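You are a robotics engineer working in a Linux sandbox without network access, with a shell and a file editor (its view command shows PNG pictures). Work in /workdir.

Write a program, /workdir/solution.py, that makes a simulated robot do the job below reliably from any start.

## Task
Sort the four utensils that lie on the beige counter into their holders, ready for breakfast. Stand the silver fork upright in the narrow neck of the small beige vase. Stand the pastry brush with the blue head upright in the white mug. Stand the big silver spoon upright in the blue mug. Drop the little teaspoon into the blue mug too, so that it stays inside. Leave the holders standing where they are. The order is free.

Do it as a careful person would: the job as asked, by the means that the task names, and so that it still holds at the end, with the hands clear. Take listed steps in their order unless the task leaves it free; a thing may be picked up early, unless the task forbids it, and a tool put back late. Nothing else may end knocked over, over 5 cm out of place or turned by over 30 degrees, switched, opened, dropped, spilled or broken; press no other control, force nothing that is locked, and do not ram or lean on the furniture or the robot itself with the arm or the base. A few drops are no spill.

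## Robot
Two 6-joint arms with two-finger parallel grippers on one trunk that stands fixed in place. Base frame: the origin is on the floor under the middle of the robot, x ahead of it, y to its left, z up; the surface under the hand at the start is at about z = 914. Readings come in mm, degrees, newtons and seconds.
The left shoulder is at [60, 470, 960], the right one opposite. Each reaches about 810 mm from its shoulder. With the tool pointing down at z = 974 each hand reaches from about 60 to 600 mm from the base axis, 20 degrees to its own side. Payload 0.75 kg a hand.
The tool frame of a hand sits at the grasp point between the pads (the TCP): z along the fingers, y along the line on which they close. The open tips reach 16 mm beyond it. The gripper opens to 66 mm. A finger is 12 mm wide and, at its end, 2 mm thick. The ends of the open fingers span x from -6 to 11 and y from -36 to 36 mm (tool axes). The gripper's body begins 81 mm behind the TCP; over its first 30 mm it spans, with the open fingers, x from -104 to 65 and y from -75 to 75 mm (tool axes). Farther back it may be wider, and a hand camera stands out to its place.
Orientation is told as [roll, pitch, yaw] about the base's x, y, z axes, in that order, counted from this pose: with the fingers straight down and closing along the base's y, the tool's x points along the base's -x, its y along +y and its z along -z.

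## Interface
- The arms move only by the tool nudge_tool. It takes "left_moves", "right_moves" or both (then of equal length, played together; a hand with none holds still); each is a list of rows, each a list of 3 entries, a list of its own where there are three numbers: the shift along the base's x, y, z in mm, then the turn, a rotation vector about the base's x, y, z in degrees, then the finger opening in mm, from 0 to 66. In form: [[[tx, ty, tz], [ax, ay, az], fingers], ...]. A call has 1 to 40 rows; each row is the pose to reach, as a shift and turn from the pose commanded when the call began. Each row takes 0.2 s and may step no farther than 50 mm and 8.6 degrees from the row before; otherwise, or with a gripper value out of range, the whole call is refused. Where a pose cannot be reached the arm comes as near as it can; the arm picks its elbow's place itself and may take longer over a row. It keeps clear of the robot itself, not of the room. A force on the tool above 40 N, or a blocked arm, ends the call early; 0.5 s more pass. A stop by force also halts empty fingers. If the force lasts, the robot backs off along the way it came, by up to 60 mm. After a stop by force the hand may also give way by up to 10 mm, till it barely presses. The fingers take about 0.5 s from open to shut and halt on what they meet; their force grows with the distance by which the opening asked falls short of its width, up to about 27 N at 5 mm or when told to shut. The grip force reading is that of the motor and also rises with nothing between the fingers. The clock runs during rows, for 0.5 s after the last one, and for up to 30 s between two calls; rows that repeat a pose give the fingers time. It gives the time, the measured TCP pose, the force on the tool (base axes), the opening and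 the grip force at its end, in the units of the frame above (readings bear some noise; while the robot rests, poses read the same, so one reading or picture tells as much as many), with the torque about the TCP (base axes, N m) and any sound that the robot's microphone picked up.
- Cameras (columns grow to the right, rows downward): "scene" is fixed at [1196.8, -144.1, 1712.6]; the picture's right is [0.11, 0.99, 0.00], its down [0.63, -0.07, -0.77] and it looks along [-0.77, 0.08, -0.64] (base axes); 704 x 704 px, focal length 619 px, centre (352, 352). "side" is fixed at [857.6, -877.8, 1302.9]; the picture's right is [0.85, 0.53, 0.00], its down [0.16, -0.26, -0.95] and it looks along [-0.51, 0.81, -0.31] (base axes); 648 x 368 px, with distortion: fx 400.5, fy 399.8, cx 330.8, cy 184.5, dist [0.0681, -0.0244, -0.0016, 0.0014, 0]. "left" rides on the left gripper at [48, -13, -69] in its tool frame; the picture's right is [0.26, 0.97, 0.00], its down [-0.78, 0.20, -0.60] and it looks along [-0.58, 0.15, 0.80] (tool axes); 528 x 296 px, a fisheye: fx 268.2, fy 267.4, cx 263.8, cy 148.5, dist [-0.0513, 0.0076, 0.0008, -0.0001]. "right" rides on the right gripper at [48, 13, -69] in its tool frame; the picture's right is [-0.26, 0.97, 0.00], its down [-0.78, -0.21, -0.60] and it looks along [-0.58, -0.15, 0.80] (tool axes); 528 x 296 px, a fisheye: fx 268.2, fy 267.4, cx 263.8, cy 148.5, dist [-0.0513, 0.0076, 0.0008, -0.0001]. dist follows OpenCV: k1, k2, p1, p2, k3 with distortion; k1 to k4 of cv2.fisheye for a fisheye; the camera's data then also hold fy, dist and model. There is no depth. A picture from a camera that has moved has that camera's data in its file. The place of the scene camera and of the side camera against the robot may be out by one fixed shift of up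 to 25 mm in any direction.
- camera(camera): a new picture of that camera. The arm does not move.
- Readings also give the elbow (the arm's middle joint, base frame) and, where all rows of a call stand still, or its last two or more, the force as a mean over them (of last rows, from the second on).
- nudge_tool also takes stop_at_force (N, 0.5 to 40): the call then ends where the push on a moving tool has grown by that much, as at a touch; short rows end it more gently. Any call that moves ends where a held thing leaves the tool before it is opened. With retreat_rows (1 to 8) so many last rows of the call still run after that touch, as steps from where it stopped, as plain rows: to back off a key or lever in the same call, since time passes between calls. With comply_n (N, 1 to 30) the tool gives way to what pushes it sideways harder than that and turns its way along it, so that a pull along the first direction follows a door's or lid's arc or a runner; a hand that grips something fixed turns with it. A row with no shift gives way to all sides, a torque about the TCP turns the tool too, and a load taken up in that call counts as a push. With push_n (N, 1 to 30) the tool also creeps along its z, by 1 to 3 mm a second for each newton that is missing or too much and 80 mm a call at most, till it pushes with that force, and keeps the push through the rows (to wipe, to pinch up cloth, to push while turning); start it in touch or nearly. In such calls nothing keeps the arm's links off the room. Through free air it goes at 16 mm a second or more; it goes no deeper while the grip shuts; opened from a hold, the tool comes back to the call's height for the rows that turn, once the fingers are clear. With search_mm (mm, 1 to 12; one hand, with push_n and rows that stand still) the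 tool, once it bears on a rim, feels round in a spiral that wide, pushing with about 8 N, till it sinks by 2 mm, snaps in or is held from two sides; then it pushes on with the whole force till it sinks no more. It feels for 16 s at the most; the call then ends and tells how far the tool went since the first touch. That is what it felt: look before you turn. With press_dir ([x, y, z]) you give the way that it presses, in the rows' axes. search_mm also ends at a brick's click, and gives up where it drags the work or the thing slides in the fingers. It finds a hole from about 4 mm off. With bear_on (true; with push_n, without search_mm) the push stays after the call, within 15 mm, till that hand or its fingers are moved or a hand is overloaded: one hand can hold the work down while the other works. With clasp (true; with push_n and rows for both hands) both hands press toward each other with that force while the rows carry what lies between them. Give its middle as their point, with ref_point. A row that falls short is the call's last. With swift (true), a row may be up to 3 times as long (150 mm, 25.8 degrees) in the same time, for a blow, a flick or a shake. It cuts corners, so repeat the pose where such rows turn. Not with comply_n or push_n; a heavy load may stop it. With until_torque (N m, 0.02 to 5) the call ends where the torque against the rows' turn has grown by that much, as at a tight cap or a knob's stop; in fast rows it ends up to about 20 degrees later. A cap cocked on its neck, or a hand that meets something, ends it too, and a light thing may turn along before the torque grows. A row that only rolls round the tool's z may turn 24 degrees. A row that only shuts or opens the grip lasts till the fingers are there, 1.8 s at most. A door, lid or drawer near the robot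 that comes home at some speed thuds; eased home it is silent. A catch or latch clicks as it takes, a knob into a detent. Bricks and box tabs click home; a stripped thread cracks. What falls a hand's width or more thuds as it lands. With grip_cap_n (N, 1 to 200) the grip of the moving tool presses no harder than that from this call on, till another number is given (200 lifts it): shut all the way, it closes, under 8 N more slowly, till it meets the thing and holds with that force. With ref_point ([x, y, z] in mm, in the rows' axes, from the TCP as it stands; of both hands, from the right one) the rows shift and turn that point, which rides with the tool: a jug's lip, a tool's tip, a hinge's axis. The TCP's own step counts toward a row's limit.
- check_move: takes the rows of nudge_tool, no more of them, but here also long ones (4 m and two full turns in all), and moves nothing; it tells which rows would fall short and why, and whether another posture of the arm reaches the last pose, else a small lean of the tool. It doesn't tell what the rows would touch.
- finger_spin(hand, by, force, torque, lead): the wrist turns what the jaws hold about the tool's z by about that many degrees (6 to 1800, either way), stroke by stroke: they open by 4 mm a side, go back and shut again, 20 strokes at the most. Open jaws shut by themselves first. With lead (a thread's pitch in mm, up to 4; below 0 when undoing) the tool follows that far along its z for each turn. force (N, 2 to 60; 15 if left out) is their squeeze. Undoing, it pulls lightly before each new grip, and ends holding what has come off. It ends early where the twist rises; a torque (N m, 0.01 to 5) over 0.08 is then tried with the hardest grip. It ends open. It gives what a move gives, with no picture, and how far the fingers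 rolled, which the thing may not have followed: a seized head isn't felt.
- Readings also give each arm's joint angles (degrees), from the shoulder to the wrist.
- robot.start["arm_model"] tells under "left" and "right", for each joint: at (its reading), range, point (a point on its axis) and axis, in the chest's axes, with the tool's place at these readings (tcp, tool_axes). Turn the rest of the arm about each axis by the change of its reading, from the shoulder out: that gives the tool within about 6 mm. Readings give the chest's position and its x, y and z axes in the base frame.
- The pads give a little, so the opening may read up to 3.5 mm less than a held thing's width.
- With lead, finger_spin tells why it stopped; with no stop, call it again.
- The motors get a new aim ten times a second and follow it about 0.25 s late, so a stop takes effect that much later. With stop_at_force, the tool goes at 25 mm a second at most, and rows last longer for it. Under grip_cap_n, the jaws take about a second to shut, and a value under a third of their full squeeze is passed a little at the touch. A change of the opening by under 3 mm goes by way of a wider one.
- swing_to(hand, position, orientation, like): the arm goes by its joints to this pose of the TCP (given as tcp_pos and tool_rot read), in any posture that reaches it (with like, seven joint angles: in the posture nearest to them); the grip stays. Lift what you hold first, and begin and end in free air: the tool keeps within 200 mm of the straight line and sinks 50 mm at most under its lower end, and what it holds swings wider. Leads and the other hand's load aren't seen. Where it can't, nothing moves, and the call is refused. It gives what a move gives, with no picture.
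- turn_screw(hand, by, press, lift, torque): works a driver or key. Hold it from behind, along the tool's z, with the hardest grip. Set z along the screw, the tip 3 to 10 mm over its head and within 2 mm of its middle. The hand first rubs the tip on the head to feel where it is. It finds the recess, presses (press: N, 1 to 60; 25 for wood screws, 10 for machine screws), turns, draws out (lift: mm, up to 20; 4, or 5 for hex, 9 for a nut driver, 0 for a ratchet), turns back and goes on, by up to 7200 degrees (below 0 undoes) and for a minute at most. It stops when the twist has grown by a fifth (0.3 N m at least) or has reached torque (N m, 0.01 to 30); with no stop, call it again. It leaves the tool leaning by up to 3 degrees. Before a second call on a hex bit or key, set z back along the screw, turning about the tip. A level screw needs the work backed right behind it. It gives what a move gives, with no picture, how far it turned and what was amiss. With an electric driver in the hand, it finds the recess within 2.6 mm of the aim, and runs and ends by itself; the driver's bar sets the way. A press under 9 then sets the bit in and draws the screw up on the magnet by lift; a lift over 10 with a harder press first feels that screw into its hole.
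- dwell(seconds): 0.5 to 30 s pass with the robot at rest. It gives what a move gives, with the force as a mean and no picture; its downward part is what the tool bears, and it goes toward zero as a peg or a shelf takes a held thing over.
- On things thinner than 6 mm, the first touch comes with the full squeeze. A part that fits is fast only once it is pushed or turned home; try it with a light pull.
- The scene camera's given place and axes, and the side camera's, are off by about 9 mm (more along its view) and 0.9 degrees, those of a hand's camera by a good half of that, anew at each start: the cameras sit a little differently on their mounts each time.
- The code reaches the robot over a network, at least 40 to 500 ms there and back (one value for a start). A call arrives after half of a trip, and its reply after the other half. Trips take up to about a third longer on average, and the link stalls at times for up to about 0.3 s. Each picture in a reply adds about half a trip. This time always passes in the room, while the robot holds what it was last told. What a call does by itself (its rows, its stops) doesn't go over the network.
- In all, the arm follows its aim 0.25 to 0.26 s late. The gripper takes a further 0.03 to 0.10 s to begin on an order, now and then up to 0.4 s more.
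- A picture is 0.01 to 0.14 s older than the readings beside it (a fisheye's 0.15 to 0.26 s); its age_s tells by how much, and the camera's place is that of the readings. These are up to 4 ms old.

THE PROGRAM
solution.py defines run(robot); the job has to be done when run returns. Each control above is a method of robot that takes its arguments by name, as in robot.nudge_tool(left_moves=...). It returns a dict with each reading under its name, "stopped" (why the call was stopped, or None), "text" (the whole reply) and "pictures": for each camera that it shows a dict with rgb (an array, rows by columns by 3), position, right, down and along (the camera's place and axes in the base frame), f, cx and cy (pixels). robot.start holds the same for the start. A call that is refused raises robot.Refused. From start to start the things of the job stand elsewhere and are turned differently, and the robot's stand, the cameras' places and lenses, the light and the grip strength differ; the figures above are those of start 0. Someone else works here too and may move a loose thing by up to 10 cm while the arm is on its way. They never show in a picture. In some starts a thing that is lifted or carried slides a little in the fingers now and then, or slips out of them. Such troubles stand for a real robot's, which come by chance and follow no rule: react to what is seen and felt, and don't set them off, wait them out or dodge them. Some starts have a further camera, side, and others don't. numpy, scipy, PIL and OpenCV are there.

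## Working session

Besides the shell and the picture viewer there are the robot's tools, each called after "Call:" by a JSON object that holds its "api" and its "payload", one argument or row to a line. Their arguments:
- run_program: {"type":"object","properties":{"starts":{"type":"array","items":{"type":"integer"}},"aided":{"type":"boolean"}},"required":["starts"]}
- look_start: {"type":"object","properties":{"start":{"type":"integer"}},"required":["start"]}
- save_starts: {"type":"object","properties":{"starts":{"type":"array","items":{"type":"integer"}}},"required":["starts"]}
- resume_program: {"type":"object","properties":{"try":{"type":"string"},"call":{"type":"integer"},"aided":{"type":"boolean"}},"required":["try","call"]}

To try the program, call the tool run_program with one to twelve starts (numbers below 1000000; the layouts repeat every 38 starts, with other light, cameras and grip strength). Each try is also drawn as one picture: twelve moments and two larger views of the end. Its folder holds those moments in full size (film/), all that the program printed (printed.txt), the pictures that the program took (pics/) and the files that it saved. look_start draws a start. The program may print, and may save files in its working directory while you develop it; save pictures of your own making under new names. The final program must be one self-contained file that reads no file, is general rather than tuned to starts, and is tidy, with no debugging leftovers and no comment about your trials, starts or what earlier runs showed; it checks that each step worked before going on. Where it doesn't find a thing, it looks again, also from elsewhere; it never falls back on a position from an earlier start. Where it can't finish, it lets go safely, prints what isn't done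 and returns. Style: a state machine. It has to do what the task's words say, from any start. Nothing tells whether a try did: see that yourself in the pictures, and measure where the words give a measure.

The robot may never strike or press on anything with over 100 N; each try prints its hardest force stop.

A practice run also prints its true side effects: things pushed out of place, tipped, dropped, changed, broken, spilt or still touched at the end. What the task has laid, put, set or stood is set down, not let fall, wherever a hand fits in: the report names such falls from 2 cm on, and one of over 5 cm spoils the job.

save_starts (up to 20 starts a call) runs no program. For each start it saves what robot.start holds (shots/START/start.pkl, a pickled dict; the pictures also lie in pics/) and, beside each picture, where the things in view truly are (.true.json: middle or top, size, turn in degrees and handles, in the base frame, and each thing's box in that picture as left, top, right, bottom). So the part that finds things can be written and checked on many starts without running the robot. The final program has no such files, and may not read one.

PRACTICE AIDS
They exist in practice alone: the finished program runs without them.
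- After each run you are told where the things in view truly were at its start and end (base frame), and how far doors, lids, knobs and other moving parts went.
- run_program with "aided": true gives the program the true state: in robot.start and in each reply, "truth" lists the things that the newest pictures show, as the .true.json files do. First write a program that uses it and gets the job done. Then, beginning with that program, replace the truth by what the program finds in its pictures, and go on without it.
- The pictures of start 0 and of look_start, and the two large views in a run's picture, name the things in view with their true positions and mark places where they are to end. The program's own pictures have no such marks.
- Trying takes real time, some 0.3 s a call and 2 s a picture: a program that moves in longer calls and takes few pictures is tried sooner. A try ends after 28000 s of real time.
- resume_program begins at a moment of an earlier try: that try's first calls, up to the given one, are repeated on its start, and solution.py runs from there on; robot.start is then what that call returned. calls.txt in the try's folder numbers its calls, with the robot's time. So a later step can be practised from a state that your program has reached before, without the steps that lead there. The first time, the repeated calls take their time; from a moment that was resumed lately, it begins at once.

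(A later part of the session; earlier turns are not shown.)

Call:
{"api": "run_program", "payload": {
  "starts": [366,356,318,299,281,21],
  "aided": true
}}

```text
start 366: the program ran to its end; ended at 535 s after 245 calls; force stops 1, the hardest at 40 N; side effects: none; picture: runs/036_start366/film.png
truly, at the start (base frame, mm): spoon middle [642.0, 69.0, 923.0], turned 173.0 degrees; mug middle [459.0, 29.0, 961.0], turned 129.0 degrees; fork middle [623.0, -398.0, 925.0], turned -125.0 degrees; small vase middle [670.0, -139.0, 959.0], turned 123.0 degrees; pastry brush middle [511.0, -261.0, 920.0], turned -5.0 degrees; mug middle [405.0, -159.0, 961.0], turned -154.0 degrees; teaspoon middle [605.0, 185.0, 921.0], turned 137.0 degrees
truly, at the end (base frame, mm): spoon middle [498.0, 26.0, 1014.0], turned -159.0 degrees; mug middle [459.0, 29.0, 961.0], turned 129.0 degrees; fork middle [650.0, -141.0, 1014.0], turned -179.0 degrees; small vase middle [670.0, -139.0, 959.0], turned 123.0 degrees; pastry brush middle [390.0, -138.0, 1023.0], turned 161.0 degrees; mug middle [405.0, -159.0, 961.0], turned -154.0 degrees; teaspoon middle [441.0, 9.0, 989.0], turned 9.0 degrees
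truly, parts that move: dial turns from 0 (shut) to 355 (open) degrees: 0 at the start, 0 to 0 on the way, 0 at the end; utensil drawer slides from 0 (shut) to 380 (open) mm: 0 at the start, 0 to 0 on the way, 0 at the end
Interrupted in hand_over: stopped in row 4 (left hand): the force on the tool passed its limit at 40 N (the readings are from after the stop); the commanded pose is now the measured one
Interrupted in hand_over: a pose is out of reach
END real=832 cpu=55 mem=375

start 356: the program ran to its end; ended at 524 s after 257 calls; force stops 0; side effects: none; picture: runs/036_start356/film.png
truly, at the start (base frame, mm): spoon middle [466.0, 139.0, 923.0], turned 179.0 degrees; mug middle [408.0, 37.0, 961.0], turned 136.0 degrees; fork middle [404.0, -304.0, 925.0], turned -48.0 degrees; small vase middle [577.0, 14.0, 959.0], turned -114.0 degrees; pastry brush middle [418.0, -170.0, 920.0], turned 0.0 degrees; mug middle [441.0, -92.0, 961.0], turned 7.0 degrees; teaspoon middle [490.0, 226.0, 921.0], turned 176.0 degrees
truly, at the end (base frame, mm): spoon middle [392.0, 18.0, 1014.0], turned 4.0 degrees; mug middle [408.0, 37.0, 961.0], turned 136.0 degrees; fork middle [572.0, -4.0, 1008.0], turned -102.0 degrees; small vase middle [577.0, 14.0, 959.0], turned -114.0 degrees; pastry brush middle [394.0, -80.0, 1024.0], turned 147.0 degrees; mug middle [441.0, -92.0, 961.0], turned 7.0 degrees; teaspoon middle [435.0, 49.0, 988.0], turned -113.0 degrees
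truly, parts that move: dial turns from 0 (shut) to 355 (open) degrees: 0 at the start, 0 to 0 on the way, 0 at the end; utensil drawer slides from 0 (shut) to 380 (open) mm: 0 at the start, 0 to 0 on the way, 0 at the end; cutlery drawer slides from 0 (shut) to 380 (open) mm: 0 at the start, 0 to 0 on the way, 0 at the end
Interrupted in carry: stopped in row 33 (right hand): the held thing left the tool; the commanded pose is now the measured one
Interrupted in release: a pose is out of reach
END real=825 cpu=64 mem=397

start 318: the program ran to its end; ended at 368 s after 190 calls; force stops 0; side effects: none; picture: runs/036_start318/film.png
truly, at the start (base frame, mm): spoon middle [466.0, 139.0, 923.0], turned 179.0 degrees; mug middle [408.0, 37.0, 961.0], turned 136.0 degrees; fork middle [404.0, -304.0, 925.0], turned -48.0 degrees; small vase middle [577.0, 14.0, 959.0], turned -114.0 degrees; pastry brush middle [418.0, -170.0, 920.0], turned 0.0 degrees; mug middle [441.0, -92.0, 961.0], turned 7.0 degrees; teaspoon middle [490.0, 226.0, 921.0], turned 176.0 degrees
truly, at the end (base frame, mm): spoon middle [393.0, 14.0, 1014.0], turned 22.0 degrees; mug middle [408.0, 37.0, 961.0], turned 136.0 degrees; fork middle [572.0, -4.0, 1008.0], turned -103.0 degrees; small vase middle [577.0, 14.0, 959.0], turned -114.0 degrees; pastry brush middle [417.0, -62.0, 1024.0], turned 104.0 degrees; mug middle [441.0, -92.0, 961.0], turned 7.0 degrees; teaspoon middle [436.0, 48.0, 988.0], turned -114.0 degrees
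truly, parts that move: dial turns from 0 (shut) to 355 (open) degrees: 0 at the start, 0 to 0 on the way, 0 at the end; utensil drawer slides from 0 (shut) to 380 (open) mm: 0 at the start, 0 to 0 on the way, 0 at the end
END real=602 cpu=49 mem=383

start 299: the program ran to its end; ended at 399 s after 197 calls; force stops 0; side effects: none; picture: runs/036_start299/film.png
truly, at the start (base frame, mm): spoon middle [460.0, 221.0, 923.0], turned -1.0 degrees; mug middle [419.0, 54.0, 961.0], turned -15.0 degrees; fork middle [422.0, -300.0, 925.0], turned -174.0 degrees; small vase middle [639.0, 64.0, 959.0], turned 18.0 degrees; pastry brush middle [450.0, -194.0, 920.0], turned 0.0 degrees; mug middle [394.0, -77.0, 961.0], turned 27.0 degrees; teaspoon middle [532.0, 330.0, 921.0], turned -39.0 degrees
truly, at the end (base frame, mm): spoon middle [408.0, 89.0, 1013.0], turned -103.0 degrees; mug middle [419.0, 54.0, 961.0], turned -15.0 degrees; fork middle [625.0, 51.0, 1008.0], turned -139.0 degrees; small vase middle [639.0, 64.0, 959.0], turned 18.0 degrees; pastry brush middle [386.0, -117.0, 1023.0], turned -75.0 degrees; mug middle [394.0, -77.0, 961.0], turned 27.0 degrees; teaspoon middle [425.0, 48.0, 986.0], turned -174.0 degrees; cutlery drawer middle [486.0, 522.0, 751.0], slid to 0.0 (shut 0.0, open 380.0); towel drawer middle [486.0, -493.0, 751.0], slid to 0.0 (shut 0.0, open 380.0)
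truly, parts that move: dial turns from 0 (shut) to 355 (open) degrees: 0 at the start, 0 to 0 on the way, 0 at the end; utensil drawer slides from 0 (shut) to 380 (open) mm: 0 at the start, 0 to 0 on the way, 0 at the end; cutlery drawer slides from 0 (shut) to 380 (open) mm: 0 at the start, 0 to 0 on the way, 0 at the end; towel drawer slides from 0 (shut) to 380 (open) mm: 0 at the start, 0 to 0 on the way, 0 at the end
END real=655 cpu=51 mem=394

start 281: the program ran to its end; ended at 398 s after 204 calls; force stops 0; side effects: none; picture: runs/036_start281/film.png
truly, at the start (base frame, mm): spoon middle [543.0, 187.0, 923.0], turned 162.0 degrees; mug middle [366.0, 130.0, 961.0], turned 69.0 degrees; fork middle [576.0, -278.0, 925.0], turned -107.0 degrees; small vase middle [555.0, 27.0, 959.0], turned -37.0 degrees; pastry brush middle [413.0, -224.0, 920.0], turned 14.0 degrees; mug middle [410.0, -87.0, 961.0], turned 172.0 degrees; teaspoon middle [463.0, 351.0, 921.0], turned -55.0 degrees
truly, at the end (base frame, mm): spoon middle [332.0, 124.0, 1013.0], turned -26.0 degrees; mug middle [366.0, 130.0, 961.0], turned 69.0 degrees; fork middle [536.0, 24.0, 1013.0], turned -171.0 degrees; small vase middle [555.0, 27.0, 959.0], turned -37.0 degrees; pastry brush middle [434.0, -122.0, 1023.0], turned -78.0 degrees; mug middle [410.0, -87.0, 961.0], turned 173.0 degrees; teaspoon middle [370.0, 89.0, 988.0], turned 103.0 degrees
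truly, parts that move: dial turns from 0 (shut) to 355 (open) degrees: 0 at the start, 0 to 0 on the way, 0 at the end; utensil drawer slides from 0 (shut) to 380 (open) mm: 0 at the start, 0 to 0 on the way, 0 at the end; cutlery drawer slides from 0 (shut) to 380 (open) mm: 0 at the start, 0 to 0 on the way, 0 at the end
END real=659 cpu=60 mem=379

start 21: the program ran to its end; ended at 447 s after 200 calls; force stops 0; side effects: none; picture: runs/036_start21/film.png
truly, at the start (base frame, mm): spoon middle [447.0, 184.0, 923.0], turned -2.0 degrees; mug middle [426.0, 67.0, 961.0], turned -172.0 degrees; fork middle [341.0, -300.0, 925.0], turned -130.0 degrees; small vase middle [652.0, -94.0, 959.0], turned 93.0 degrees; pastry brush middle [450.0, -171.0, 920.0], turned 0.0 degrees; mug middle [485.0, -69.0, 961.0], turned 122.0 degrees; teaspoon middle [452.0, 276.0, 921.0], turned -29.0 degrees
truly, at the end (base frame, mm): spoon middle [441.0, 100.0, 1013.0], turned -83.0 degrees; mug middle [426.0, 67.0, 961.0], turned -172.0 degrees; fork middle [645.0, -112.0, 1008.0], turned -113.0 degrees; small vase middle [652.0, -94.0, 959.0], turned 93.0 degrees; pastry brush middle [462.0, -82.0, 1024.0], turned 176.0 degrees; mug middle [485.0, -69.0, 961.0], turned 122.0 degrees; teaspoon middle [464.0, 52.0, 988.0], turned 157.0 degrees
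truly, parts that move: dial turns from 0 (shut) to 355 (open) degrees: 0 at the start, 0 to 0 on the way, 0 at the end; utensil drawer slides from 0 (shut) to 380 (open) mm: 0 at the start, 0 to 0 on the way, 0 at the end; cutlery drawer slides from 0 (shut) to 380 (open) mm: 0 at the start, 0 to 0 on the way, 0 at the end
END real=717 cpu=54 mem=394
```

```bash
cd /workdir && cp tmp/final_035.py solution.py; for d in runs/036_*; do echo == $d; grep -E "NOT IN PLACE|LOOKED|MOVED|SEARCH|SET_DOWN|Interr|RELEASE" $d/debug.txt | cut -c1-230; done
```

```text
== runs/036_start21
[64] t=160 real=259 cpu=27 RELEASE fork right [240.   7.   0.   0.]
[105] t=243 real=420 cpu=33 RELEASE brush right [170.   7.   0.   0.]
   [130] LOOKED FOR ['blue mug']
[148] t=340 real=583 cpu=46 RELEASE spoon left [100.  14.   0.   0.]
[187] t=420 real=684 cpu=51 RELEASE teaspoon left [270.  13. 270.   1.]
== runs/036_start281
[54] t=119 real=177 cpu=22 RELEASE fork right [190.   7.   0.   0.]
[93] t=186 real=311 cpu=28 RELEASE brush right [280.   7.   0.   0.]
[114] t=230 real=390 cpu=38 SET_DOWN spoon left [ 0. 14.  0.  0.]
[151] t=305 real=534 cpu=52 RELEASE spoon left [160.  14.   0.   0.]
[191] t=375 real=630 cpu=57 RELEASE teaspoon left [340.  13.  90.   1.]
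== runs/036_start299
   [41] LOOKED FOR ['vase']
[60] t=136 real=208 cpu=23 RELEASE fork right [224.   7.   0.   0.]
   [87] LOOKED FOR ['white mug']
[104] t=214 real=368 cpu=30 RELEASE brush right [290.   7.   0.   0.]
[144] t=301 real=528 cpu=43 RELEASE spoon left [80. 14.  0.  0.]
[184] t=376 real=627 cpu=48 RELEASE teaspoon left [260.  13. 270.   1.]
== runs/036_start318
   [40] LOOKED FOR ['blue mug']
[59] t=125 real=188 cpu=21 RELEASE fork right [250.   7.   0.   0.]
[100] t=198 real=332 cpu=28 RELEASE brush right [100.   7. 180.   0.]
[138] t=276 real=477 cpu=40 RELEASE spoon left [200.  14.   0.   0.]
[178] t=346 real=576 cpu=47 RELEASE teaspoon left [60. 15.  0.  0.]
== runs/036_start356
[55] t=125 real=201 cpu=22 RELEASE fork right [250.   7.   0.   0.]
Interrupted in carry: stopped in row 33 (right hand): the held thing left the tool; the commanded pose is now the measured one
[77] t=170 real=280 cpu=25 RELEASE brush right [320.   7. 180.   0.]
Interrupted in release: a pose is out of reach
[91] t=208 real=341 cpu=27 SEARCH None right None
[136] t=313 real=510 cpu=38 RELEASE brush right [160.   7.   0.   0.]
   [150] LOOKED FOR ['blue mug']
[192] t=412 real=660 cpu=54 RELEASE spoon left [200.  14. -12.   0.]
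   [206] LOOKED FOR ['blue mug']
   [226] LOOKED FOR ['blue mug', 'white mug']
[245] t=502 real=799 cpu=61 RELEASE teaspoon left [60. 15.  0.  0.]
== runs/036_start366
   [40] LOOKED FOR ['white mug']
[60] t=146 real=220 cpu=23 RELEASE fork right [180.   7.   0.   0.]
[98] t=220 real=365 cpu=29 RELEASE brush right [160.   7.   0.   0.]
   [112] LOOKED FOR ['blue mug']
Interrupted in hand_over: stopped in row 4 (left hand): the force on the tool passed its limit at 40 N (the readings are from after the stop); the commanded pose is now the measured one
[164] t=365 real=597 cpu=43 RELEASE spoon right [20. 14.  0.  0.]
Interrupted in hand_over: a pose is out of reach
[233] t=510 real=797 cpu=52 RELEASE teaspoon right [190.  13. 180.   1.]
```

```bash
cd /workdir; ls; ls src dev tmp | head -120; wc -l src/*; cmp solution.py tmp/final_035.py; cat build.sh; cat dev/v_belief.py
```

```text
build.sh
dev
pics
runs
shots
solution.py
src
start0
tmp
dev:
base.py
base2.py
debug.py
kin.py
layouts.py
probe.py
v_belief.py
v_cycle.py
v_slant.py
variants.py

src:
a_geom.py
b_calib.py
c_shapes.py
d_sight.py
e_plan.py
f_body.py
g_job.py

tmp:
cal_0.pkl
cal_003_start0.pkl
cal_003_start12.pkl
cal_004_start0.pkl
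cal_004_start12.pkl
cal_1.pkl
cal_10.pkl
cal_11.pkl
cal_12.pkl
cal_13.pkl
cal_14.pkl
cal_15.pkl
cal_16.pkl
cal_17.pkl
cal_18.pkl
cal_19.pkl
cal_2.pkl
cal_3.pkl
cal_4.pkl
cal_5.pkl
cal_6.pkl
cal_7.pkl
cal_8.pkl
cal_9.pkl
collect.py
dbg.py
debug_wip.py
det_0.png
det_003_start0.png
det_003_start12.png
det_1.png
det_10.png
det_11.png
det_12.png
det_13.png
det_14.png
det_15.png
det_16.png
det_17.png
det_18.png
det_19.png
det_2.png
det_3.png
det_4.png
det_5.png
det_6.png
det_7.png
det_8.png
det_9.png
dry.sh
ed.py
edg_0.png
edg_003_start0.png
edg_003_start12.png
edg_1.png
edg_10.png
edg_11.png
edg_12.png
edg_13.png
edg_14.png
edg_15.png
edg_16.png
edg_17.png
edg_18.png
edg_19.png
edg_2.png
edg_3.png
edg_4.png
edg_5.png
edg_6.png
edg_7.png
edg_8.png
edg_9.png
ends.py
ev.py
ev.sh
ev_1.txt
ev_base.txt
evl.sh
fake.py
final_013.py
final_024.py
final_032.py
final_035.py
fit2.py
fitm.py
free_003_start0.pkl
free_003_start12.pkl
fric.pkl
fric.py
fric2.py
fuzz.py
fuzz_0.txt
fuzz_1.txt
fz0.txt
fz1.txt
gf.py
lib.py
   255 src/a_geom.py
   131 src/b_calib.py
   145 src/c_shapes.py
   351 src/d_sight.py
   392 src/e_plan.py
   219 src/f_body.py
   569 src/g_job.py
  2062 total
#!/bin/bash
cd /workdir
cat src/[a-z]_*.py > solution.py
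[ "$1" = final ] || cat dev/debug.py $1 >> solution.py
python -c "import ast;ast.parse(open('solution.py').read())" && wc -l solution.py


def variant(robot):
    """Puts the believed place of a holder wrong before some moves, as if it had just been moved."""
    rng = np.random.default_rng(int(robot.start['pictures']['scene']['rgb'].sum()) % 1000)
    done = set()
    def corrupt(job, where):
        t = job.table
        if where == 'choose':
            left = [n for n in job.not_standing() if n in t.lying]
            if not left or job.unseen: return
            key = max(left, key=job.remoteness); ref = t.lying[key].point([100, 0, 0])
        else:
            key = job.name; ref = job.place(key) + 60 * unit(SHOULDER[job.hand] - job.place(key))
        if (where, key) in done: return
        done.add((where, key))
        if rng.uniform() > 0.45: return
        n = min(('blue mug', 'white mug', 'vase'), key=lambda h: norm(t.holders[h] - ref) + rng.uniform(0, 90))
        for _ in range(50):
            p = t.holders[n] + rng.uniform(50, 100) * heading(rng.uniform(0, 360))
            if t.has_room(n, p) and t.edge + 60 < p[0] < 700:
                print('   CORRUPT', where, key, n, t.holders[n], '->', p)
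                for u in t.standing:
                    if UTENSILS[u].holder == n: return print('   (skipped, filled)')
                t.holders[n] = p
                return
    _wrap(Job, 'choose', before=lambda j: corrupt(j, 'choose'))
    _wrap(Job, 'route', before=lambda j: corrupt(j, 'route'))
```

```bash
cd /workdir; cat src/g_job.py
```

```text
# ------------------------------------------------------------------- the job

SURVEY = np.array([[46, 30, 38, -59, 96, -147], [25, 28, 37, 45, 66, 78], [38, 11, 62, 10, 47, 131],
                   [-1, 9, 56, 41, 87, 94], [9, -14, 107, 60, 59, 117]], float)
MIRROR = np.array([-1, 1, 1, -1, 1, -1])
CLEAR_HOLDER, CLEAR_LYING, CLEAR_HELD, CLEAR_STANDING = 0.32, 0.44, 0.25, 0.3
FAMILIAR = 0.72  # a thing that is where it was expected need only be this part as clear
MOST_LEAN = {"brush": 24.0, "spoon": 27.0}  # a mug is wide enough to let these slide to more of a slant
EASY_REACH = 620.0
MOST_VISITS, MOST_SEARCHES, MOST_RETAKES = 15, 4, 3


class Job:
    """A state machine: each state is a method that returns the next state."""

    def __init__(self, robot):
        self.body, self.table = Body(robot), Table()
        self.name = self.hand = self.held = self.option = None
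        self.visits, self.searches, self.misses, self.reviewed = Counter(), Counter(), 0, False
        self.stances = {name: all_stances(name, self.table)[:, 0] for name in UTENSILS}
        self.unseen, self.tumbled, self.abandoned = set(), set(), set()

    def run(self):
        state = self.survey
        while state:
            self.visits[state.__name__, self.name] += 1
            stuck = self.visits[state.__name__, self.name] > MOST_VISITS
            if stuck and state not in (self.choose, self.inspect, self.search):
                state = self.give_up
            try:
                state = state()
            except Halted as reason:
                print(f"Interrupted in {state.__name__}: {reason}")
                state = self.recover

    # ---- moving

    def obstacles(self, hand, rises=(0.0,)):
        """What is in this hand's way, with room for the other arm to rise or sink by these heights."""
        other = [self.body.balls(OTHER[hand]) + [0.0, 0.0, rise, 0.0] for rise in rises]
        if self.held is not None and hand != self.hand:
            other.append(placed(self.body.tool(self.hand) @ self.held, UTENSILS[self.name].balls))
        return self.table.obstacles(robot=other)

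    def travel(self, hand, goal):
        on_tool, edge = hand_balls(max(self.body.width(hand), self.body.arms[hand].opening)), 0.0
        if self.held is not None and hand == self.hand:
            on_tool = np.concatenate([on_tool, placed(self.held, UTENSILS[self.name].balls)])
            edge = self.table.edge + 80
        for _ in range(3):
            way = plan_path(hand, self.body.joints(hand), goal, on_tool, self.obstacles(hand), edge)
            if way is not None:
                return self.body.glide({hand: way})
        raise Halted("no clear way")

    def go_home(self, *hands):
        for hand in hands:
            if abs(self.body.joints(hand) - HOME).max() > 8:
                self.travel(hand, HOME)

    def look_at(self, hand, targets, dislike, rises=(0.0,)):
        """Bring a free hand's camera to where it sees the targets; False if there is no such place."""
        self.body.arms[hand].opening = WIDE
        camera = self.body.calibration.camera_on_tool(hand)
        goal = plan_look(hand, camera, targets, self.obstacles(hand, rises), dislike)
        if goal is not None:
            self.travel(hand, goal)
        return goal is not None

    def look_from_side(self, hand, targets, across):
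        """Bring a free hand's camera to see the targets from a little above, and at a slant to a direction."""
        self.look_at(hand, targets, lambda outward, distance: ((distance - 250) / 150) ** 2
                     + ((abs(outward @ across) - 0.75) / 0.3) ** 2 + ((outward[:, 2] - 0.35) / 0.3) ** 2)

    def look_at_standing(self, hand, name):
        shape, pose = UTENSILS[name], self.table.standing[name]
        self.look_from_side(hand, pose.apply(shape.spine(shape.length * np.array([0.75, 1.0]))), pose.R[:, 2])

    def look_at_holders(self, hand, names):
        rims = np.array([self.table.holders[name] + HOLDERS[name].height * UP for name in names])
        self.look_at(hand, rims, lambda outward, distance: abs(distance - 330) / 150 + 3 * abs(outward[:, 2] - 0.55),
                     (-80.0, 0.0, 80.0))

    # ---- seeing

    def around(self, place, reach, step):
        return Chart(step, (max(place[0] - reach, self.table.edge + 15), place[1] - reach), place[:2] + reach)

    def whole_counter(self, step):
        return Chart(step, (self.table.edge + 15, -750.0), (930.0, 750.0))

    def place(self, name):
        """Where the utensil's holder stands."""
        return self.table.holders[UTENSILS[name].holder]

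    def remoteness(self, name):
        """How far the utensil's holder is beyond easy reach; such holders come first, while little is in the way."""
        return max(0.0, min(norm(self.place(name) - shoulder) for shoulder in SHOULDER.values()) - EASY_REACH)

    def not_standing(self):
        """The utensils that haven't been seen to stand in their holders."""
        return [name for name in UTENSILS if name not in self.table.standing or name in self.unseen]

    def slanting(self):
        """The utensils that are in their holders, but not upright."""
        return [name for name, most in MOST_LEAN.items()
                if name not in self.not_standing() and self.stances[name][1] > most]

    def note_holder(self, name, place, views):
        """Record where a holder stands; True if that is news."""
        table, before = self.table, self.table.holders.get(name)
        table.holders[name] = place
        for utensil in table.standing:
            if UTENSILS[utensil].holder == name and before is not None:
                table.standing[utensil] = table.standing[utensil].shifted(place - before)
        moved = before is None or norm(place - before) > 12
        if moved and HOLDERS[name] is MUG:
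            table.handles[name] = find_handle(views, place, table.solids())
        return moved

    def track_holders(self, views):
        """Bring the holders' places up to date; gives the names of those seen and of those that moved."""
        seen, moved = set(), set()
        for name, place in list(self.table.holders.items()):
            solids, least = self.table.solids(name), FAMILIAR * CLEAR_HOLDER
            found = fit_holder(name, views, place[:2], solids)
            if found.quality < CLEAR_HOLDER and found.seen > 0.4:
                elsewhere = find_holder(name, views, self.around(place, 170, 2.0), solids)
                if elsewhere.quality > CLEAR_HOLDER and self.table.has_room(name, elsewhere.pose.p):
                    found = elsewhere
            if found.quality > least and found.seen > 0.4:
                seen.add(name)
                self.table.lost.discard(name)
                if self.note_holder(name, found.pose.p, views):
                    moved.add(name)
        return seen, moved

    def holders_in_place(self, views):
        """Whether the holders near the working arm are seen where they were; the other hand looks for hidden ones."""
        body, table, other, arm = self.body, self.table, OTHER[self.hand], self.body.balls(self.hand)
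        table.lost = {name for name, place in table.holders.items() if self.searches[name] < MOST_SEARCHES
                      and (norm(arm[:, :2] - place[:2]) - arm[:, 3]).min() < MOST_SHIFT + 2 * HOLDERS[name].radius}
        _, moved = self.track_holders(views)
        for attempt in range(3):
            if table.lost and attempt:
                self.look_at_holders(other, sorted(table.lost))
            if table.lost:
                moved |= self.track_holders(body.look("scene", other))[1]
        return not moved and not table.lost

    def find_missing(self, views):
        table = self.table
        for name in HOLDERS:
            if name not in table.holders:
                found = find_holder(name, views, self.whole_counter(2.0), table.solids())
                if found.quality > CLEAR_HOLDER and table.has_room(name, found.pose.p):
                    self.note_holder(name, found.pose.p, views)
        names = [name for name in self.not_standing() if name not in table.lying]
        if names:
            found = find_lying(names, views, self.whole_counter(3.0), table.solids(), table.lying, self.tumbled)
            for name in names:
                if found[name].quality > CLEAR_LYING and found[name].seen > 0.7:
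                    table.lying[name] = found[name].pose

    def see_lying(self, views):
        """Measure the utensil where it was last seen; tells how clearly it is there."""
        name, lying = self.name, self.table.lying[self.name]
        roll = nearest_rest(UTENSILS[name], lying.R)
        found = fit_lying(name, views, place_of(name, lying), self.table.solids(), roll)
        if found.quality > FAMILIAR * CLEAR_LYING:
            self.table.lying[self.name] = found.pose
        return found.quality

    def see_held(self, views):
        """Measure how the utensil sits in the fingers now; False if it isn't seen."""
        name, tool, favour = self.name, self.body.tool(self.hand), {0: 0.08}
        if (self.body.width(self.hand) < 1.4 * UTENSILS[name].thickness) == (abs(self.held.R[1, 1]) > 0.7):
            favour = {0: 0.0, -90: 0.0, 90: 0.0}
        if self.visits["grasp", name] + self.visits["retake", name] > 1:
            favour[180] = 0.0
        place, solids = self.place(name), self.table.solids(UTENSILS[name].holder)
        fits = {roll: fit_held(name, views, tool, rolled(name, self.held, roll), place, solids) for roll in favour}
        found = fits[max(fits, key=lambda roll: fits[roll].quality + favour[roll])]
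        if found.quality > CLEAR_HELD:
            self.held = found.pose
        return found.quality > CLEAR_HELD

    def see_standing(self, name, views):
        """Note whether the utensil stands in its holder, unless the views don't tell."""
        solids = self.table.solids(name, UTENSILS[name].holder)
        found = fit_standing(name, views, self.place(name), solids, self.stances[name])
        if found.seen > 0.4 and found.quality > CLEAR_STANDING:
            self.table.standing[name], self.stances[name] = found.pose, found.values
            self.table.lying.pop(name, None)
            self.unseen.discard(name)
        elif found.seen > 0.4 and found.quality < FAMILIAR * CLEAR_STANDING:
            self.unseen.add(name)

    # ---- states

    def survey(self):
        """Look at the counter from several postures, which also calibrates arms and cameras."""
        body = self.body
        views = [body.view(camera, body.robot.start["pictures"][camera]) for camera in ("scene", *HANDS)]
        self.table.edge = counter_edge(views[0])
        body.calibration.set_reference(views.pop(0))
        for right, left in zip(SURVEY, np.roll(SURVEY, 2, 0) * MIRROR):
            body.glide({"right": right[None], "left": left[None]})
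            views += body.look(*HANDS)
        body.glide({hand: HOME[None] for hand in HANDS})
        views += body.look("scene")
        body.learn(views)
        self.table.edge = counter_edge(views[-1])
        self.find_missing(views)
        return self.choose

    def choose(self):
        """Look for what is missing, put right what slants, or take the next utensil that can be picked."""
        table, self.name = self.table, None
        left = [name for name in self.not_standing() if name not in self.abandoned]
        missing = {shape.holder for shape in UTENSILS.values()} - set(table.holders)
        missing |= table.lost | set(left) - set(table.lying)
        if any(self.searches[name] < MOST_SEARCHES for name in missing):
            self.tumbled.update(name for name in missing if self.searches[name])
            self.searches.update(missing)
            return self.inspect if self.unseen else self.search
        for name in self.slanting():
            alone = [UTENSILS[other].holder for other in table.standing].count(UTENSILS[name].holder) == 1
            if alone and name not in self.abandoned and self.visits["retake", name] < MOST_RETAKES:
                self.name = name
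                return self.retake
        ready = [name for name in left if name in table.lying and UTENSILS[name].holder in table.holders]
        for name in sorted(ready, key=self.remoteness, reverse=True):
            if name == "spoon" and "teaspoon" in left:
                table.hindrance[name] = hindrance(name, "teaspoon", table)
            pick = plan_pick(name, table.lying[name], table, retries=max(0, self.visits["approach", name] - 1))
            if pick.cost < NEVER:
                self.name, self.hand, self.option = name, pick.hand, pick.option
                return self.approach
        return self.report if self.reviewed else self.review

    def inspect(self):
        """Look from the side at each utensil that should stand in its holder but wasn't seen there."""
        self.go_home(*HANDS)
        for name, hand in itertools.product(sorted(self.unseen), HANDS):
            if name in self.unseen:
                self.look_at_standing(hand, name)
                views = self.body.look("scene", hand)
                self.track_holders(views)
                self.see_standing(name, views)
                self.go_home(hand)
        return self.search if self.unseen else self.choose

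    def search(self):
        """Look over the counter from new places for whatever isn't found."""
        self.go_home(*HANDS)
        views = self.body.look("scene")
        for hand in HANDS:
            for y in (40.0, 330.0):
                spot = on_counter(CHANCES.normal([520.0, y * SIDE[hand]], 50.0))
                if self.look_at(hand, spot[None], lambda outward, far: abs(far - 400) / 100 - 3 * outward[:, 2]):
                    views += self.body.look(hand)
            self.go_home(hand)
        self.body.learn(views)
        self.track_holders(views)
        self.find_missing(views)
        return self.choose

    def take(self, hand, pose):
        """Note that the hand has shut on the utensil, which was at this pose; the pads centre it."""
        held = self.body.tool(hand).inverse() @ pose
        self.hand, self.held = hand, held.shifted(between_pads(self.name, held) * [0, -1, 0])

    def pick_pose(self):
        return pick_poses(self.name, self.table.lying[self.name], self.option[:, None])[0]

    def approach(self):
        """Hover over the utensil and make sure that it and the holders are still where they were."""
        body, table, name, hand = self.body, self.table, self.name, self.hand
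        self.reviewed = False
        self.go_home(OTHER[hand])
        body.arms[hand].opening = AJAR
        self.travel(hand, inverse(hand, above(hand, self.pick_pose(), 80.0)))
        views = body.look("scene", hand)
        body.learn(views)
        in_place = self.holders_in_place(views)
        before, quality = table.lying[name], self.see_lying(views)
        others = {other: pose for other, pose in table.lying.items() if other != name}
        nearby = self.around(place_of(name, before), 220, 3.0)
        found = find_lying([name], views, nearby, table.solids(), others, self.tumbled)[name]
        if found.quality > max(CLEAR_LYING, quality + 0.05):
            table.lying[name] = found.pose
        elif quality < FAMILIAR * CLEAR_LYING:
            del table.lying[name]
            return self.choose
        cost = pick_costs(hand, name, table.lying[name], self.option[:, None], table.obstacles(name), LEEWAY)[1][0]
        if not in_place or cost >= NEVER or norm(table.lying[name].p - before.p) > 15:
            return self.choose
        return self.grasp

    def grasp(self):
        """Look once more from just above, go down astride the utensil, shut and lift."""
        body, table, name, hand = self.body, self.table, self.name, self.hand
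        body.reach(hand, above(hand, self.pick_pose(), 28.0), 4.0, 2)
        views, planned = body.look("scene", hand), self.pick_pose()
        there, pose = self.see_lying(views) > FAMILIAR * CLEAR_LYING, self.pick_pose()
        if not there or norm(pose.p - planned.p) > 15 or not self.holders_in_place(views[:1]):
            body.reach(hand, above(hand, planned, 80.0), 10.0, 2)
            return self.choose
        body.arms[hand].opening = 2 * float(UTENSILS[name].half_width(self.option[0])) + 20
        body.touch_down(hand, pose, 2.2 + abs(self.option[2]) / 8)
        body.grip(hand, 0.0)
        self.tumbled.add(name)
        if not body.holds(hand):
            body.grip(hand, AJAR)
            body.reach(hand, above(hand, pose, 80.0), 10.0, 2)
            return self.approach
        self.take(hand, table.lying.pop(name))
        table.standing.pop(name, None)
        self.unseen.discard(name)
        self.searches[name] = 0
        body.reach(hand, above(hand, pose, 30.0), 10.0, 1)
        body.reach(hand, above(hand, pose, 80.0), 10.0, 2)
        return self.route

    def route(self):
        """Decide how the utensil in the fingers gets to its holder."""
        name, hand = self.name, self.hand
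        if not self.body.holds(hand):
            return self.recover
        if name in self.abandoned:
            return self.set_down
        stances = all_stances(name, self.table)
        postures = inverse(hand, stand_poses(name, self.place(name), self.held, stances)[0])
        for leeway in (0.0, LEEWAY / 2):
            cost = stand_costs(hand, name, self.table, self.held, stances, leeway)
            if cost.min() < NEVER:
                self.stances[name] = stances[:, np.argmin(cost + abs(postures - self.body.joints(hand)).sum(1) / 1500)]
                return self.carry
        if self.held.inverse().p[0] < UTENSILS[name].neck - 38:
            return self.hand_over
        return self.set_down

    def hand_over(self):
        """Pass the utensil in the air to the other hand, which takes it by the neck."""
        body, name, giver, taker = self.body, self.name, self.hand, OTHER[self.hand]
        shape = UTENSILS[name]
        plan = plan_handover(giver, name, self.held, self.table, body.joints(giver))
        if plan is None:
            return self.set_down
        giving, grip = plan
        self.go_home(taker)
        self.travel(giver, inverse(giver, giving))
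        body.arms[taker].opening = AJAR

        def taking():
            return body.tool(giver) @ self.held @ grip.inverse()

        self.travel(taker, inverse(taker, withdrawn(taking(), 70.0)))
        for distance in (70.0, 30.0):
            body.reach(taker, withdrawn(taking(), distance), 4.0, 2)
            if not self.see_held(body.look("scene", taker)) or self.held.inverse().p[0] > shape.neck - 28:
                body.reach(taker, withdrawn(taking(), 70.0), 10.0, 1)
                return self.set_down
        for _ in range(3):
            body.reach(taker, taking(), 2.5, 3)
            body.relax(taker)
            body.grip(taker, 0.0)
            if body.width(taker) < 2 * shape.half_width(shape.neck) + 2.0:
                break
            body.grip(taker, AJAR)
            self.held = self.held.shifted(-6 * self.held.R[:, 0])
        if not body.holds(taker):
            body.grip(taker, AJAR)
            body.reach(taker, withdrawn(taking(), 70.0), 10.0, 1)
            return self.set_down
        body.relax(giver)
        self.take(taker, body.tool(giver) @ self.held)
        body.grip(giver, AJAR)
        body.reach(giver, withdrawn(body.tool(giver), 70.0), 10.0, 1)
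        self.go_home(giver)
        return self.route

    def set_down(self):
        """Lay the utensil on a free spot, to pick it anew."""
        body, name, hand = self.body, self.name, self.hand
        self.go_home(OTHER[hand])
        pose, lying = plan_set_down(hand, name, self.held, self.table)
        self.travel(hand, inverse(hand, above(hand, pose, 80.0)))
        body.touch_down(hand, pose)
        body.relax(hand)
        body.grip(hand, AJAR)
        self.table.lying[name], self.held = lying, None
        body.reach(hand, above(hand, pose, 80.0), 10.0, 2)
        return self.choose

    def stand_pose(self, rise):
        """The tool's pose with the utensil's foot so far over the holder's floor."""
        return stand_poses(self.name, self.place(self.name), self.held, self.stances[self.name][:, None], rise)[0][0]

    def carry(self):
        """Bring the utensil upright over its holder."""
        name, hand = self.name, self.hand
        self.go_home(OTHER[hand])
        goals = [inverse(hand, self.stand_pose(hover_rise(name) + extra)) for extra in (45.0, 30.0, 15.0, 0.0)]
        self.travel(hand, next((goal for goal in goals if strain(goal) < NEVER), goals[-1]))
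        if self.holders_in_place(self.body.look("scene")):
            return self.watch
        return self.set_down if self.table.lost else self.route

    def watch(self):
        """Bring the other hand's camera to where it sees the utensil and the holder's mouth."""
        tool = self.body.tool(self.hand)
        foot = tool.point(self.held.p)
        self.look_from_side(OTHER[self.hand], np.array([foot - 50 * UP, foot, tool.p + 25 * UP]), tool.R[:, 1])
        return self.aim

    def sight_line_up(self):
        """Look at utensil and holder; True if both are seen."""
        views = self.body.look("scene", OTHER[self.hand])
        seen, _ = self.track_holders(views)
        return self.see_held(views) and UTENSILS[self.name].holder in seen

    def off_line(self, rise):
        """How far the tool is beside or turned from where it should be, with the stance eased if need be."""
        changes = choices((0, -6, 6), (0, -2, 3), (0, -12, 12), (0,))
        stances = self.stances[self.name][:, None] + changes
        cost = stand_costs(self.hand, self.name, self.table, self.held, stances, LEEWAY) + 2 * (changes != 0).sum(0)
        if cost.min() >= NEVER:
            return NEVER
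        self.stances[self.name] = stances[:, cost.argmin()]
        wanted, tool = self.stand_pose(rise), self.body.tool(self.hand)
        return max(norm((wanted.p - tool.p)[:2]), 1.5 * norm(turn_vector(wanted.R @ tool.R.T)))

    def aim(self):
        """Line the utensil's foot up with the holder's mouth."""
        body, top = self.body, hover_rise(self.name)
        if not body.holds(self.hand):
            return self.recover
        if not self.sight_line_up():
            self.misses += 1
            return self.watch if self.misses % 3 else self.set_down
        if self.off_line(top) > 45 or body.gap_to_other(self.hand, self.stand_pose(top)) < 20:
            return self.route
        body.reach(self.hand, self.stand_pose(top), 4.0, 3)
        return self.lower

    def lower(self):
        """Go down into the holder, and check on the way that the foot is inside."""
        body, hand, top = self.body, self.hand, hover_rise(self.name)
        stages = ((top - 15, 3.0, True), (top - 17, 3.0, False), (top - 45, 4.0, False), (30.0, 3.0, True))
        for rise, tolerance, check in stages:
            body.reach(hand, self.stand_pose(rise), tolerance, 3)
            if check and (not self.sight_line_up() and rise > 30 or self.off_line(rise) > 16):
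                body.reach(hand, body.tool(hand).shifted((top - rise) * UP), 10.0, 2)
                return self.aim
        body.touch_down(hand, self.stand_pose(0.0))
        if body.tool(hand).p[2] > self.stand_pose(0.0).p[2] + 18:
            body.relax(hand)
            return self.recover
        return self.release

    def release(self):
        """Let the utensil settle between barely parted fingers, then open them and back off."""
        body, name, hand = self.body, self.name, self.hand
        self.table.standing[name], self.held = leaning(name, self.place(name), self.stances[name]), None
        self.unseen.add(name)
        body.relax(hand)
        body.grip(hand, body.width(hand) + 6.0)
        body.grip(hand, AJAR)
        body.reach(hand, backed_off(body.tool(hand), 50.0), 10.0, 2)
        return self.verify

    def verify(self):
        """See that the utensil stands in its holder."""
        views = self.body.look("scene", *HANDS)
        self.track_holders(views)
        self.see_standing(self.name, views)
        return self.choose

    def retake(self):
        """Take a slanting utensil by its neck and draw it out of its holder, to stand it anew."""
        body, table, name = self.body, self.table, self.name
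        plan, before = plan_retake(name, table), table.standing[name]
        if plan is None:
            return self.choose
        hand, planned, grip = plan
        self.reviewed, pose = False, planned
        self.go_home(*HANDS)
        body.arms[hand].opening = AJAR
        self.travel(hand, inverse(hand, withdrawn(pose, 70.0)))
        self.look_at_standing(OTHER[hand], name)
        for distance, cameras in ((35.0, HANDS), (0.0, [hand])):
            views = body.look("scene", *cameras)
            self.track_holders(views)
            self.see_standing(name, views)
            self.go_home(OTHER[hand])
            pose = following(planned, before, table.standing[name])
            if name not in self.slanting() or pose.distance(planned) > 20:
                body.reach(hand, withdrawn(planned, 70.0), 10.0, 1)
                return self.choose
            body.reach(hand, withdrawn(pose, distance), 2.5, 3)
        body.relax(hand)
        body.grip(hand, 0.0)
        if not body.holds(hand):
            body.grip(hand, AJAR)
            body.reach(hand, withdrawn(pose, 70.0), 10.0, 1)
            return self.verify
        self.hand, self.held = hand, grip
        for pose in drawn_out(body.tool(hand), table.standing.pop(name)):
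            body.reach(hand, pose, 10.0, 2)
        return self.route

    def foot_over_holder(self):
        """How high the held utensil's foot is over its holder's rim; infinite if it is beside the holder."""
        holder = HOLDERS[UTENSILS[self.name].holder]
        foot = self.body.tool(self.hand).point(self.held.p) - self.place(self.name)
        return foot[2] - holder.height if norm(foot[:2]) < holder.radius else np.inf

    def recover(self):
        """After a stop or a slip: get clear, and go on with the utensil if it is still in the fingers."""
        body = self.body
        if self.held is not None:
            body.grip(self.hand, 0.0)
            height = self.foot_over_holder()
            if not body.holds(self.hand):
                if height < 80:
                    return self.release
                self.held = None
            elif height < 15:
                body.reach(self.hand, body.tool(self.hand).shifted((20 - height) * UP), 10.0, 2)
        for hand in HANDS:
            if self.held is None or hand != self.hand:
                body.grip(hand, AJAR)
            if headroom(placed(body.tool(hand), hand_balls(AJAR))) < 60:
                body.lift(hand, 60.0)
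        if self.held is not None:
            return self.route
        return self.choose if self.table.holders else self.survey

    def give_up(self):
        """Leave what has failed too often; a utensil in the fingers is laid on the counter."""
        if self.name is None or self.name in self.abandoned:
            return self.report
        self.abandoned.add(self.name)
        self.visits.clear()
        return self.choose if self.held is None else self.set_down

    def review(self):
        """With both hands clear, see that everything still stands in its holder."""
        self.go_home(*HANDS)
        views = self.body.look("scene", *HANDS)
        self.track_holders(views)
        for name in self.table.standing:
            self.see_standing(name, views)
        self.reviewed = True
        return self.choose

    def report(self):
        for name in self.not_standing():
            print(f"Not done: the {name} is not seen in the {UTENSILS[name].holder}.")
        for name in self.slanting():
            print(f"The {name} is in the {UTENSILS[name].holder}, but seems to slant.")


def run(robot):
    Job(robot).run()
```

```bash
cd /workdir; ls runs | tail -10; grep -n -i -B12 -A6 "Interr" runs/036_start366/debug.txt | cut -c1-220 | head -120
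```

```text
035_start408
035_start412
035_start445
035_start482
036_start21
036_start281
036_start299
036_start318
036_start356
036_start366
134-   [117] lying q=0.70 | vs truth dc [-3.8  1.2  0.6] z [915.5 931.8]/[914.0, 932.0] tilt 0 yaw 173.0 (0,-7)
135-   [117] holders {'timer': [842.0, -0.0], 'blue ': [467.0, 15.0], 'white': [418.0, -151.0], 'vase': [668.0, -138.0]} unseen {'blue mug'} 
136-   [119] holders {'timer': [842.0, -0.0], 'blue ': [467.0, 15.0], 'white': [419.0, -151.0], 'vase': [668.0, -138.0]} unseen  
137-   [121] reach l [614.6  73.1 947.5] err [ 0.4 -1.1  0.9] 0.2 F [-3.9, 2.7, -8.9] w 25.2
138-   [123] reach l [614.3  73.3 933.5] err [-0.2 -1.   1.6] 0.4 F [-9.2, 6.7, 9.6] w 25.1
139-   [124] grip l 0 -> 4.6/29.8 F [-23.5, 17.5, 3.3] z 933.8
140-   [125] reach l [614.3  73.3 963.5] err [-0.7  0.7 -8.1] 0.9 F [-1.7, 1.4, -10.0] w 4.6
141-   [126] reach l [ 604.1   80.6 1013.5] err [0.3 1.7 1.4] 0.4 F [2.0, -1.6, -8.3] w 4.6
142-[126] t=280 real=467 cpu=39 ROUTE spoon left [ 0. 14.  0.  0.]
143-[126] t=280 real=467 cpu=39 HAND_OVER spoon left [ 0. 14.  0.  0.]
144-   [127] glide r vias 0 to [  0. -19.  91.   0. 108.   0.] err [ 1.3  1.1 -0. ]
145-   [128] STOPPED stopped in row 4 (left hand): the force on the tool passed its limit at 40 N (the readings are from after the stop); the commanded pose is now the measured one
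146:Interrupted in hand_over: stopped in row 4 (left hand): the force on the tool passed its limit at 40 N (the readings are from after the stop); the commanded pose is now the measured one
147-[128] t=287 real=480 cpu=39 RECOVER spoon left [ 0. 14.  0.  0.]
148-   [129] grip l 0 -> 4.6/29.9 F [-24.1, 19.7, -10.2] z 1042.6
149-   [130] grip r 46 -> 45.7/0.0 F [-1.5, 0.4, -1.2] z 1155.7
150-[130] t=290 real=485 cpu=39 ROUTE spoon left [ 0. 14.  0.  0.]
151-[130] t=290 real=485 cpu=39 HAND_OVER spoon left [ 0. 14.  0.  0.]
152-   [131] glide l vias 2 to [-28.  19.  74. -72.  87. -23.] err [  0.9  -3.1 -14. ]
--
205-   [183] reach l [589.8 198.9 932.8] err [1.8 3.8 0. ] 0.5 F [-22.5, 9.7, 0.3] w 24.3
206-   [184] grip l 0 -> 4.1/29.5 F [-20.1, 7.7, 1.8] z 933.0
207-   [185] reach l [589.8 198.9 962.8] err [ 2.3  3.7 -2.2] 0.8 F [-2.0, 1.9, -10.6] w 4.1
208-   [186] reach l [ 578.6  204.6 1012.8] err [-0.4 -0.1  0.6] 0.5 F [-2.9, 2.0, -10.4] w 4.1
209-[186] t=411 real=648 cpu=47 ROUTE teaspoon left [ 0. 15.  0.  0.]
210-[186] t=411 real=648 cpu=47 HAND_OVER teaspoon left [ 0. 15.  0.  0.]
211-   [187] glide l vias 1 to [-15.   1. 100. -85.  74. 126.] err [ 1.4  0.1 -1.7]
212-   [188] glide r vias 0 to [ 51.  19.  65.  61.  34. -89.] err [ 2.9  0.6 -2. ]
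213-   [189] reach r [ 376.    75.1 1222.2] err [ 1.1  0.2 -1.1] 0.2 F [14.2, 15.6, 3.4] w 46.5
214-   [191] held q=0.55 seen=1.4 foot moved [ 4.6  2.5 -1.8] tcp-in-utensil [55.3  2.  18. ] w=4.1 | vs truth dc [-2.4  3.   0.9] z [1126.3 1233.9]/[1116.0, 1245.0] tilt 65 yaw 48.0 (51,-136)
215-   [192] reach r [ 385.6  117.9 1213.2] err [-1.6  0.9  2.2] 0.5 F [-18.8, -23.5, -13.3] w 46.5
216-   [194] held q=0.59 seen=1.6 foot moved [-1.6 -0.1  0.8] tcp-in-utensil [53.4  3.2 18.7] w=4.1 | vs truth dc [-3.5  1.4  1.2] z [1127.6 1235.2]/[1116.0, 1245.0] tilt 65 yaw 48.0 (51,-135)
217:Interrupted in hand_over: a pose is out of reach
218-[194] t=429 real=678 cpu=49 RECOVER teaspoon left [ 0. 15.  0.  0.]
219-   [195] grip l 0 -> 4.1/30.4 F [9.1, -1.7, -0.6] z 1174.6
220-   [196] grip r 46 -> 46.5/0.1 F [-13.2, -17.0, -8.1] z 1216.1
221-[196] t=434 real=682 cpu=49 ROUTE teaspoon left [ 0. 15.  0.  0.]
222-[196] t=434 real=682 cpu=49 HAND_OVER teaspoon left [ 0. 15.  0.  0.]
223-   [197] glide r vias 0 to [  0. -19.  91.   0. 108.   0.] err [ 3.5  0.7 -1.4]
```

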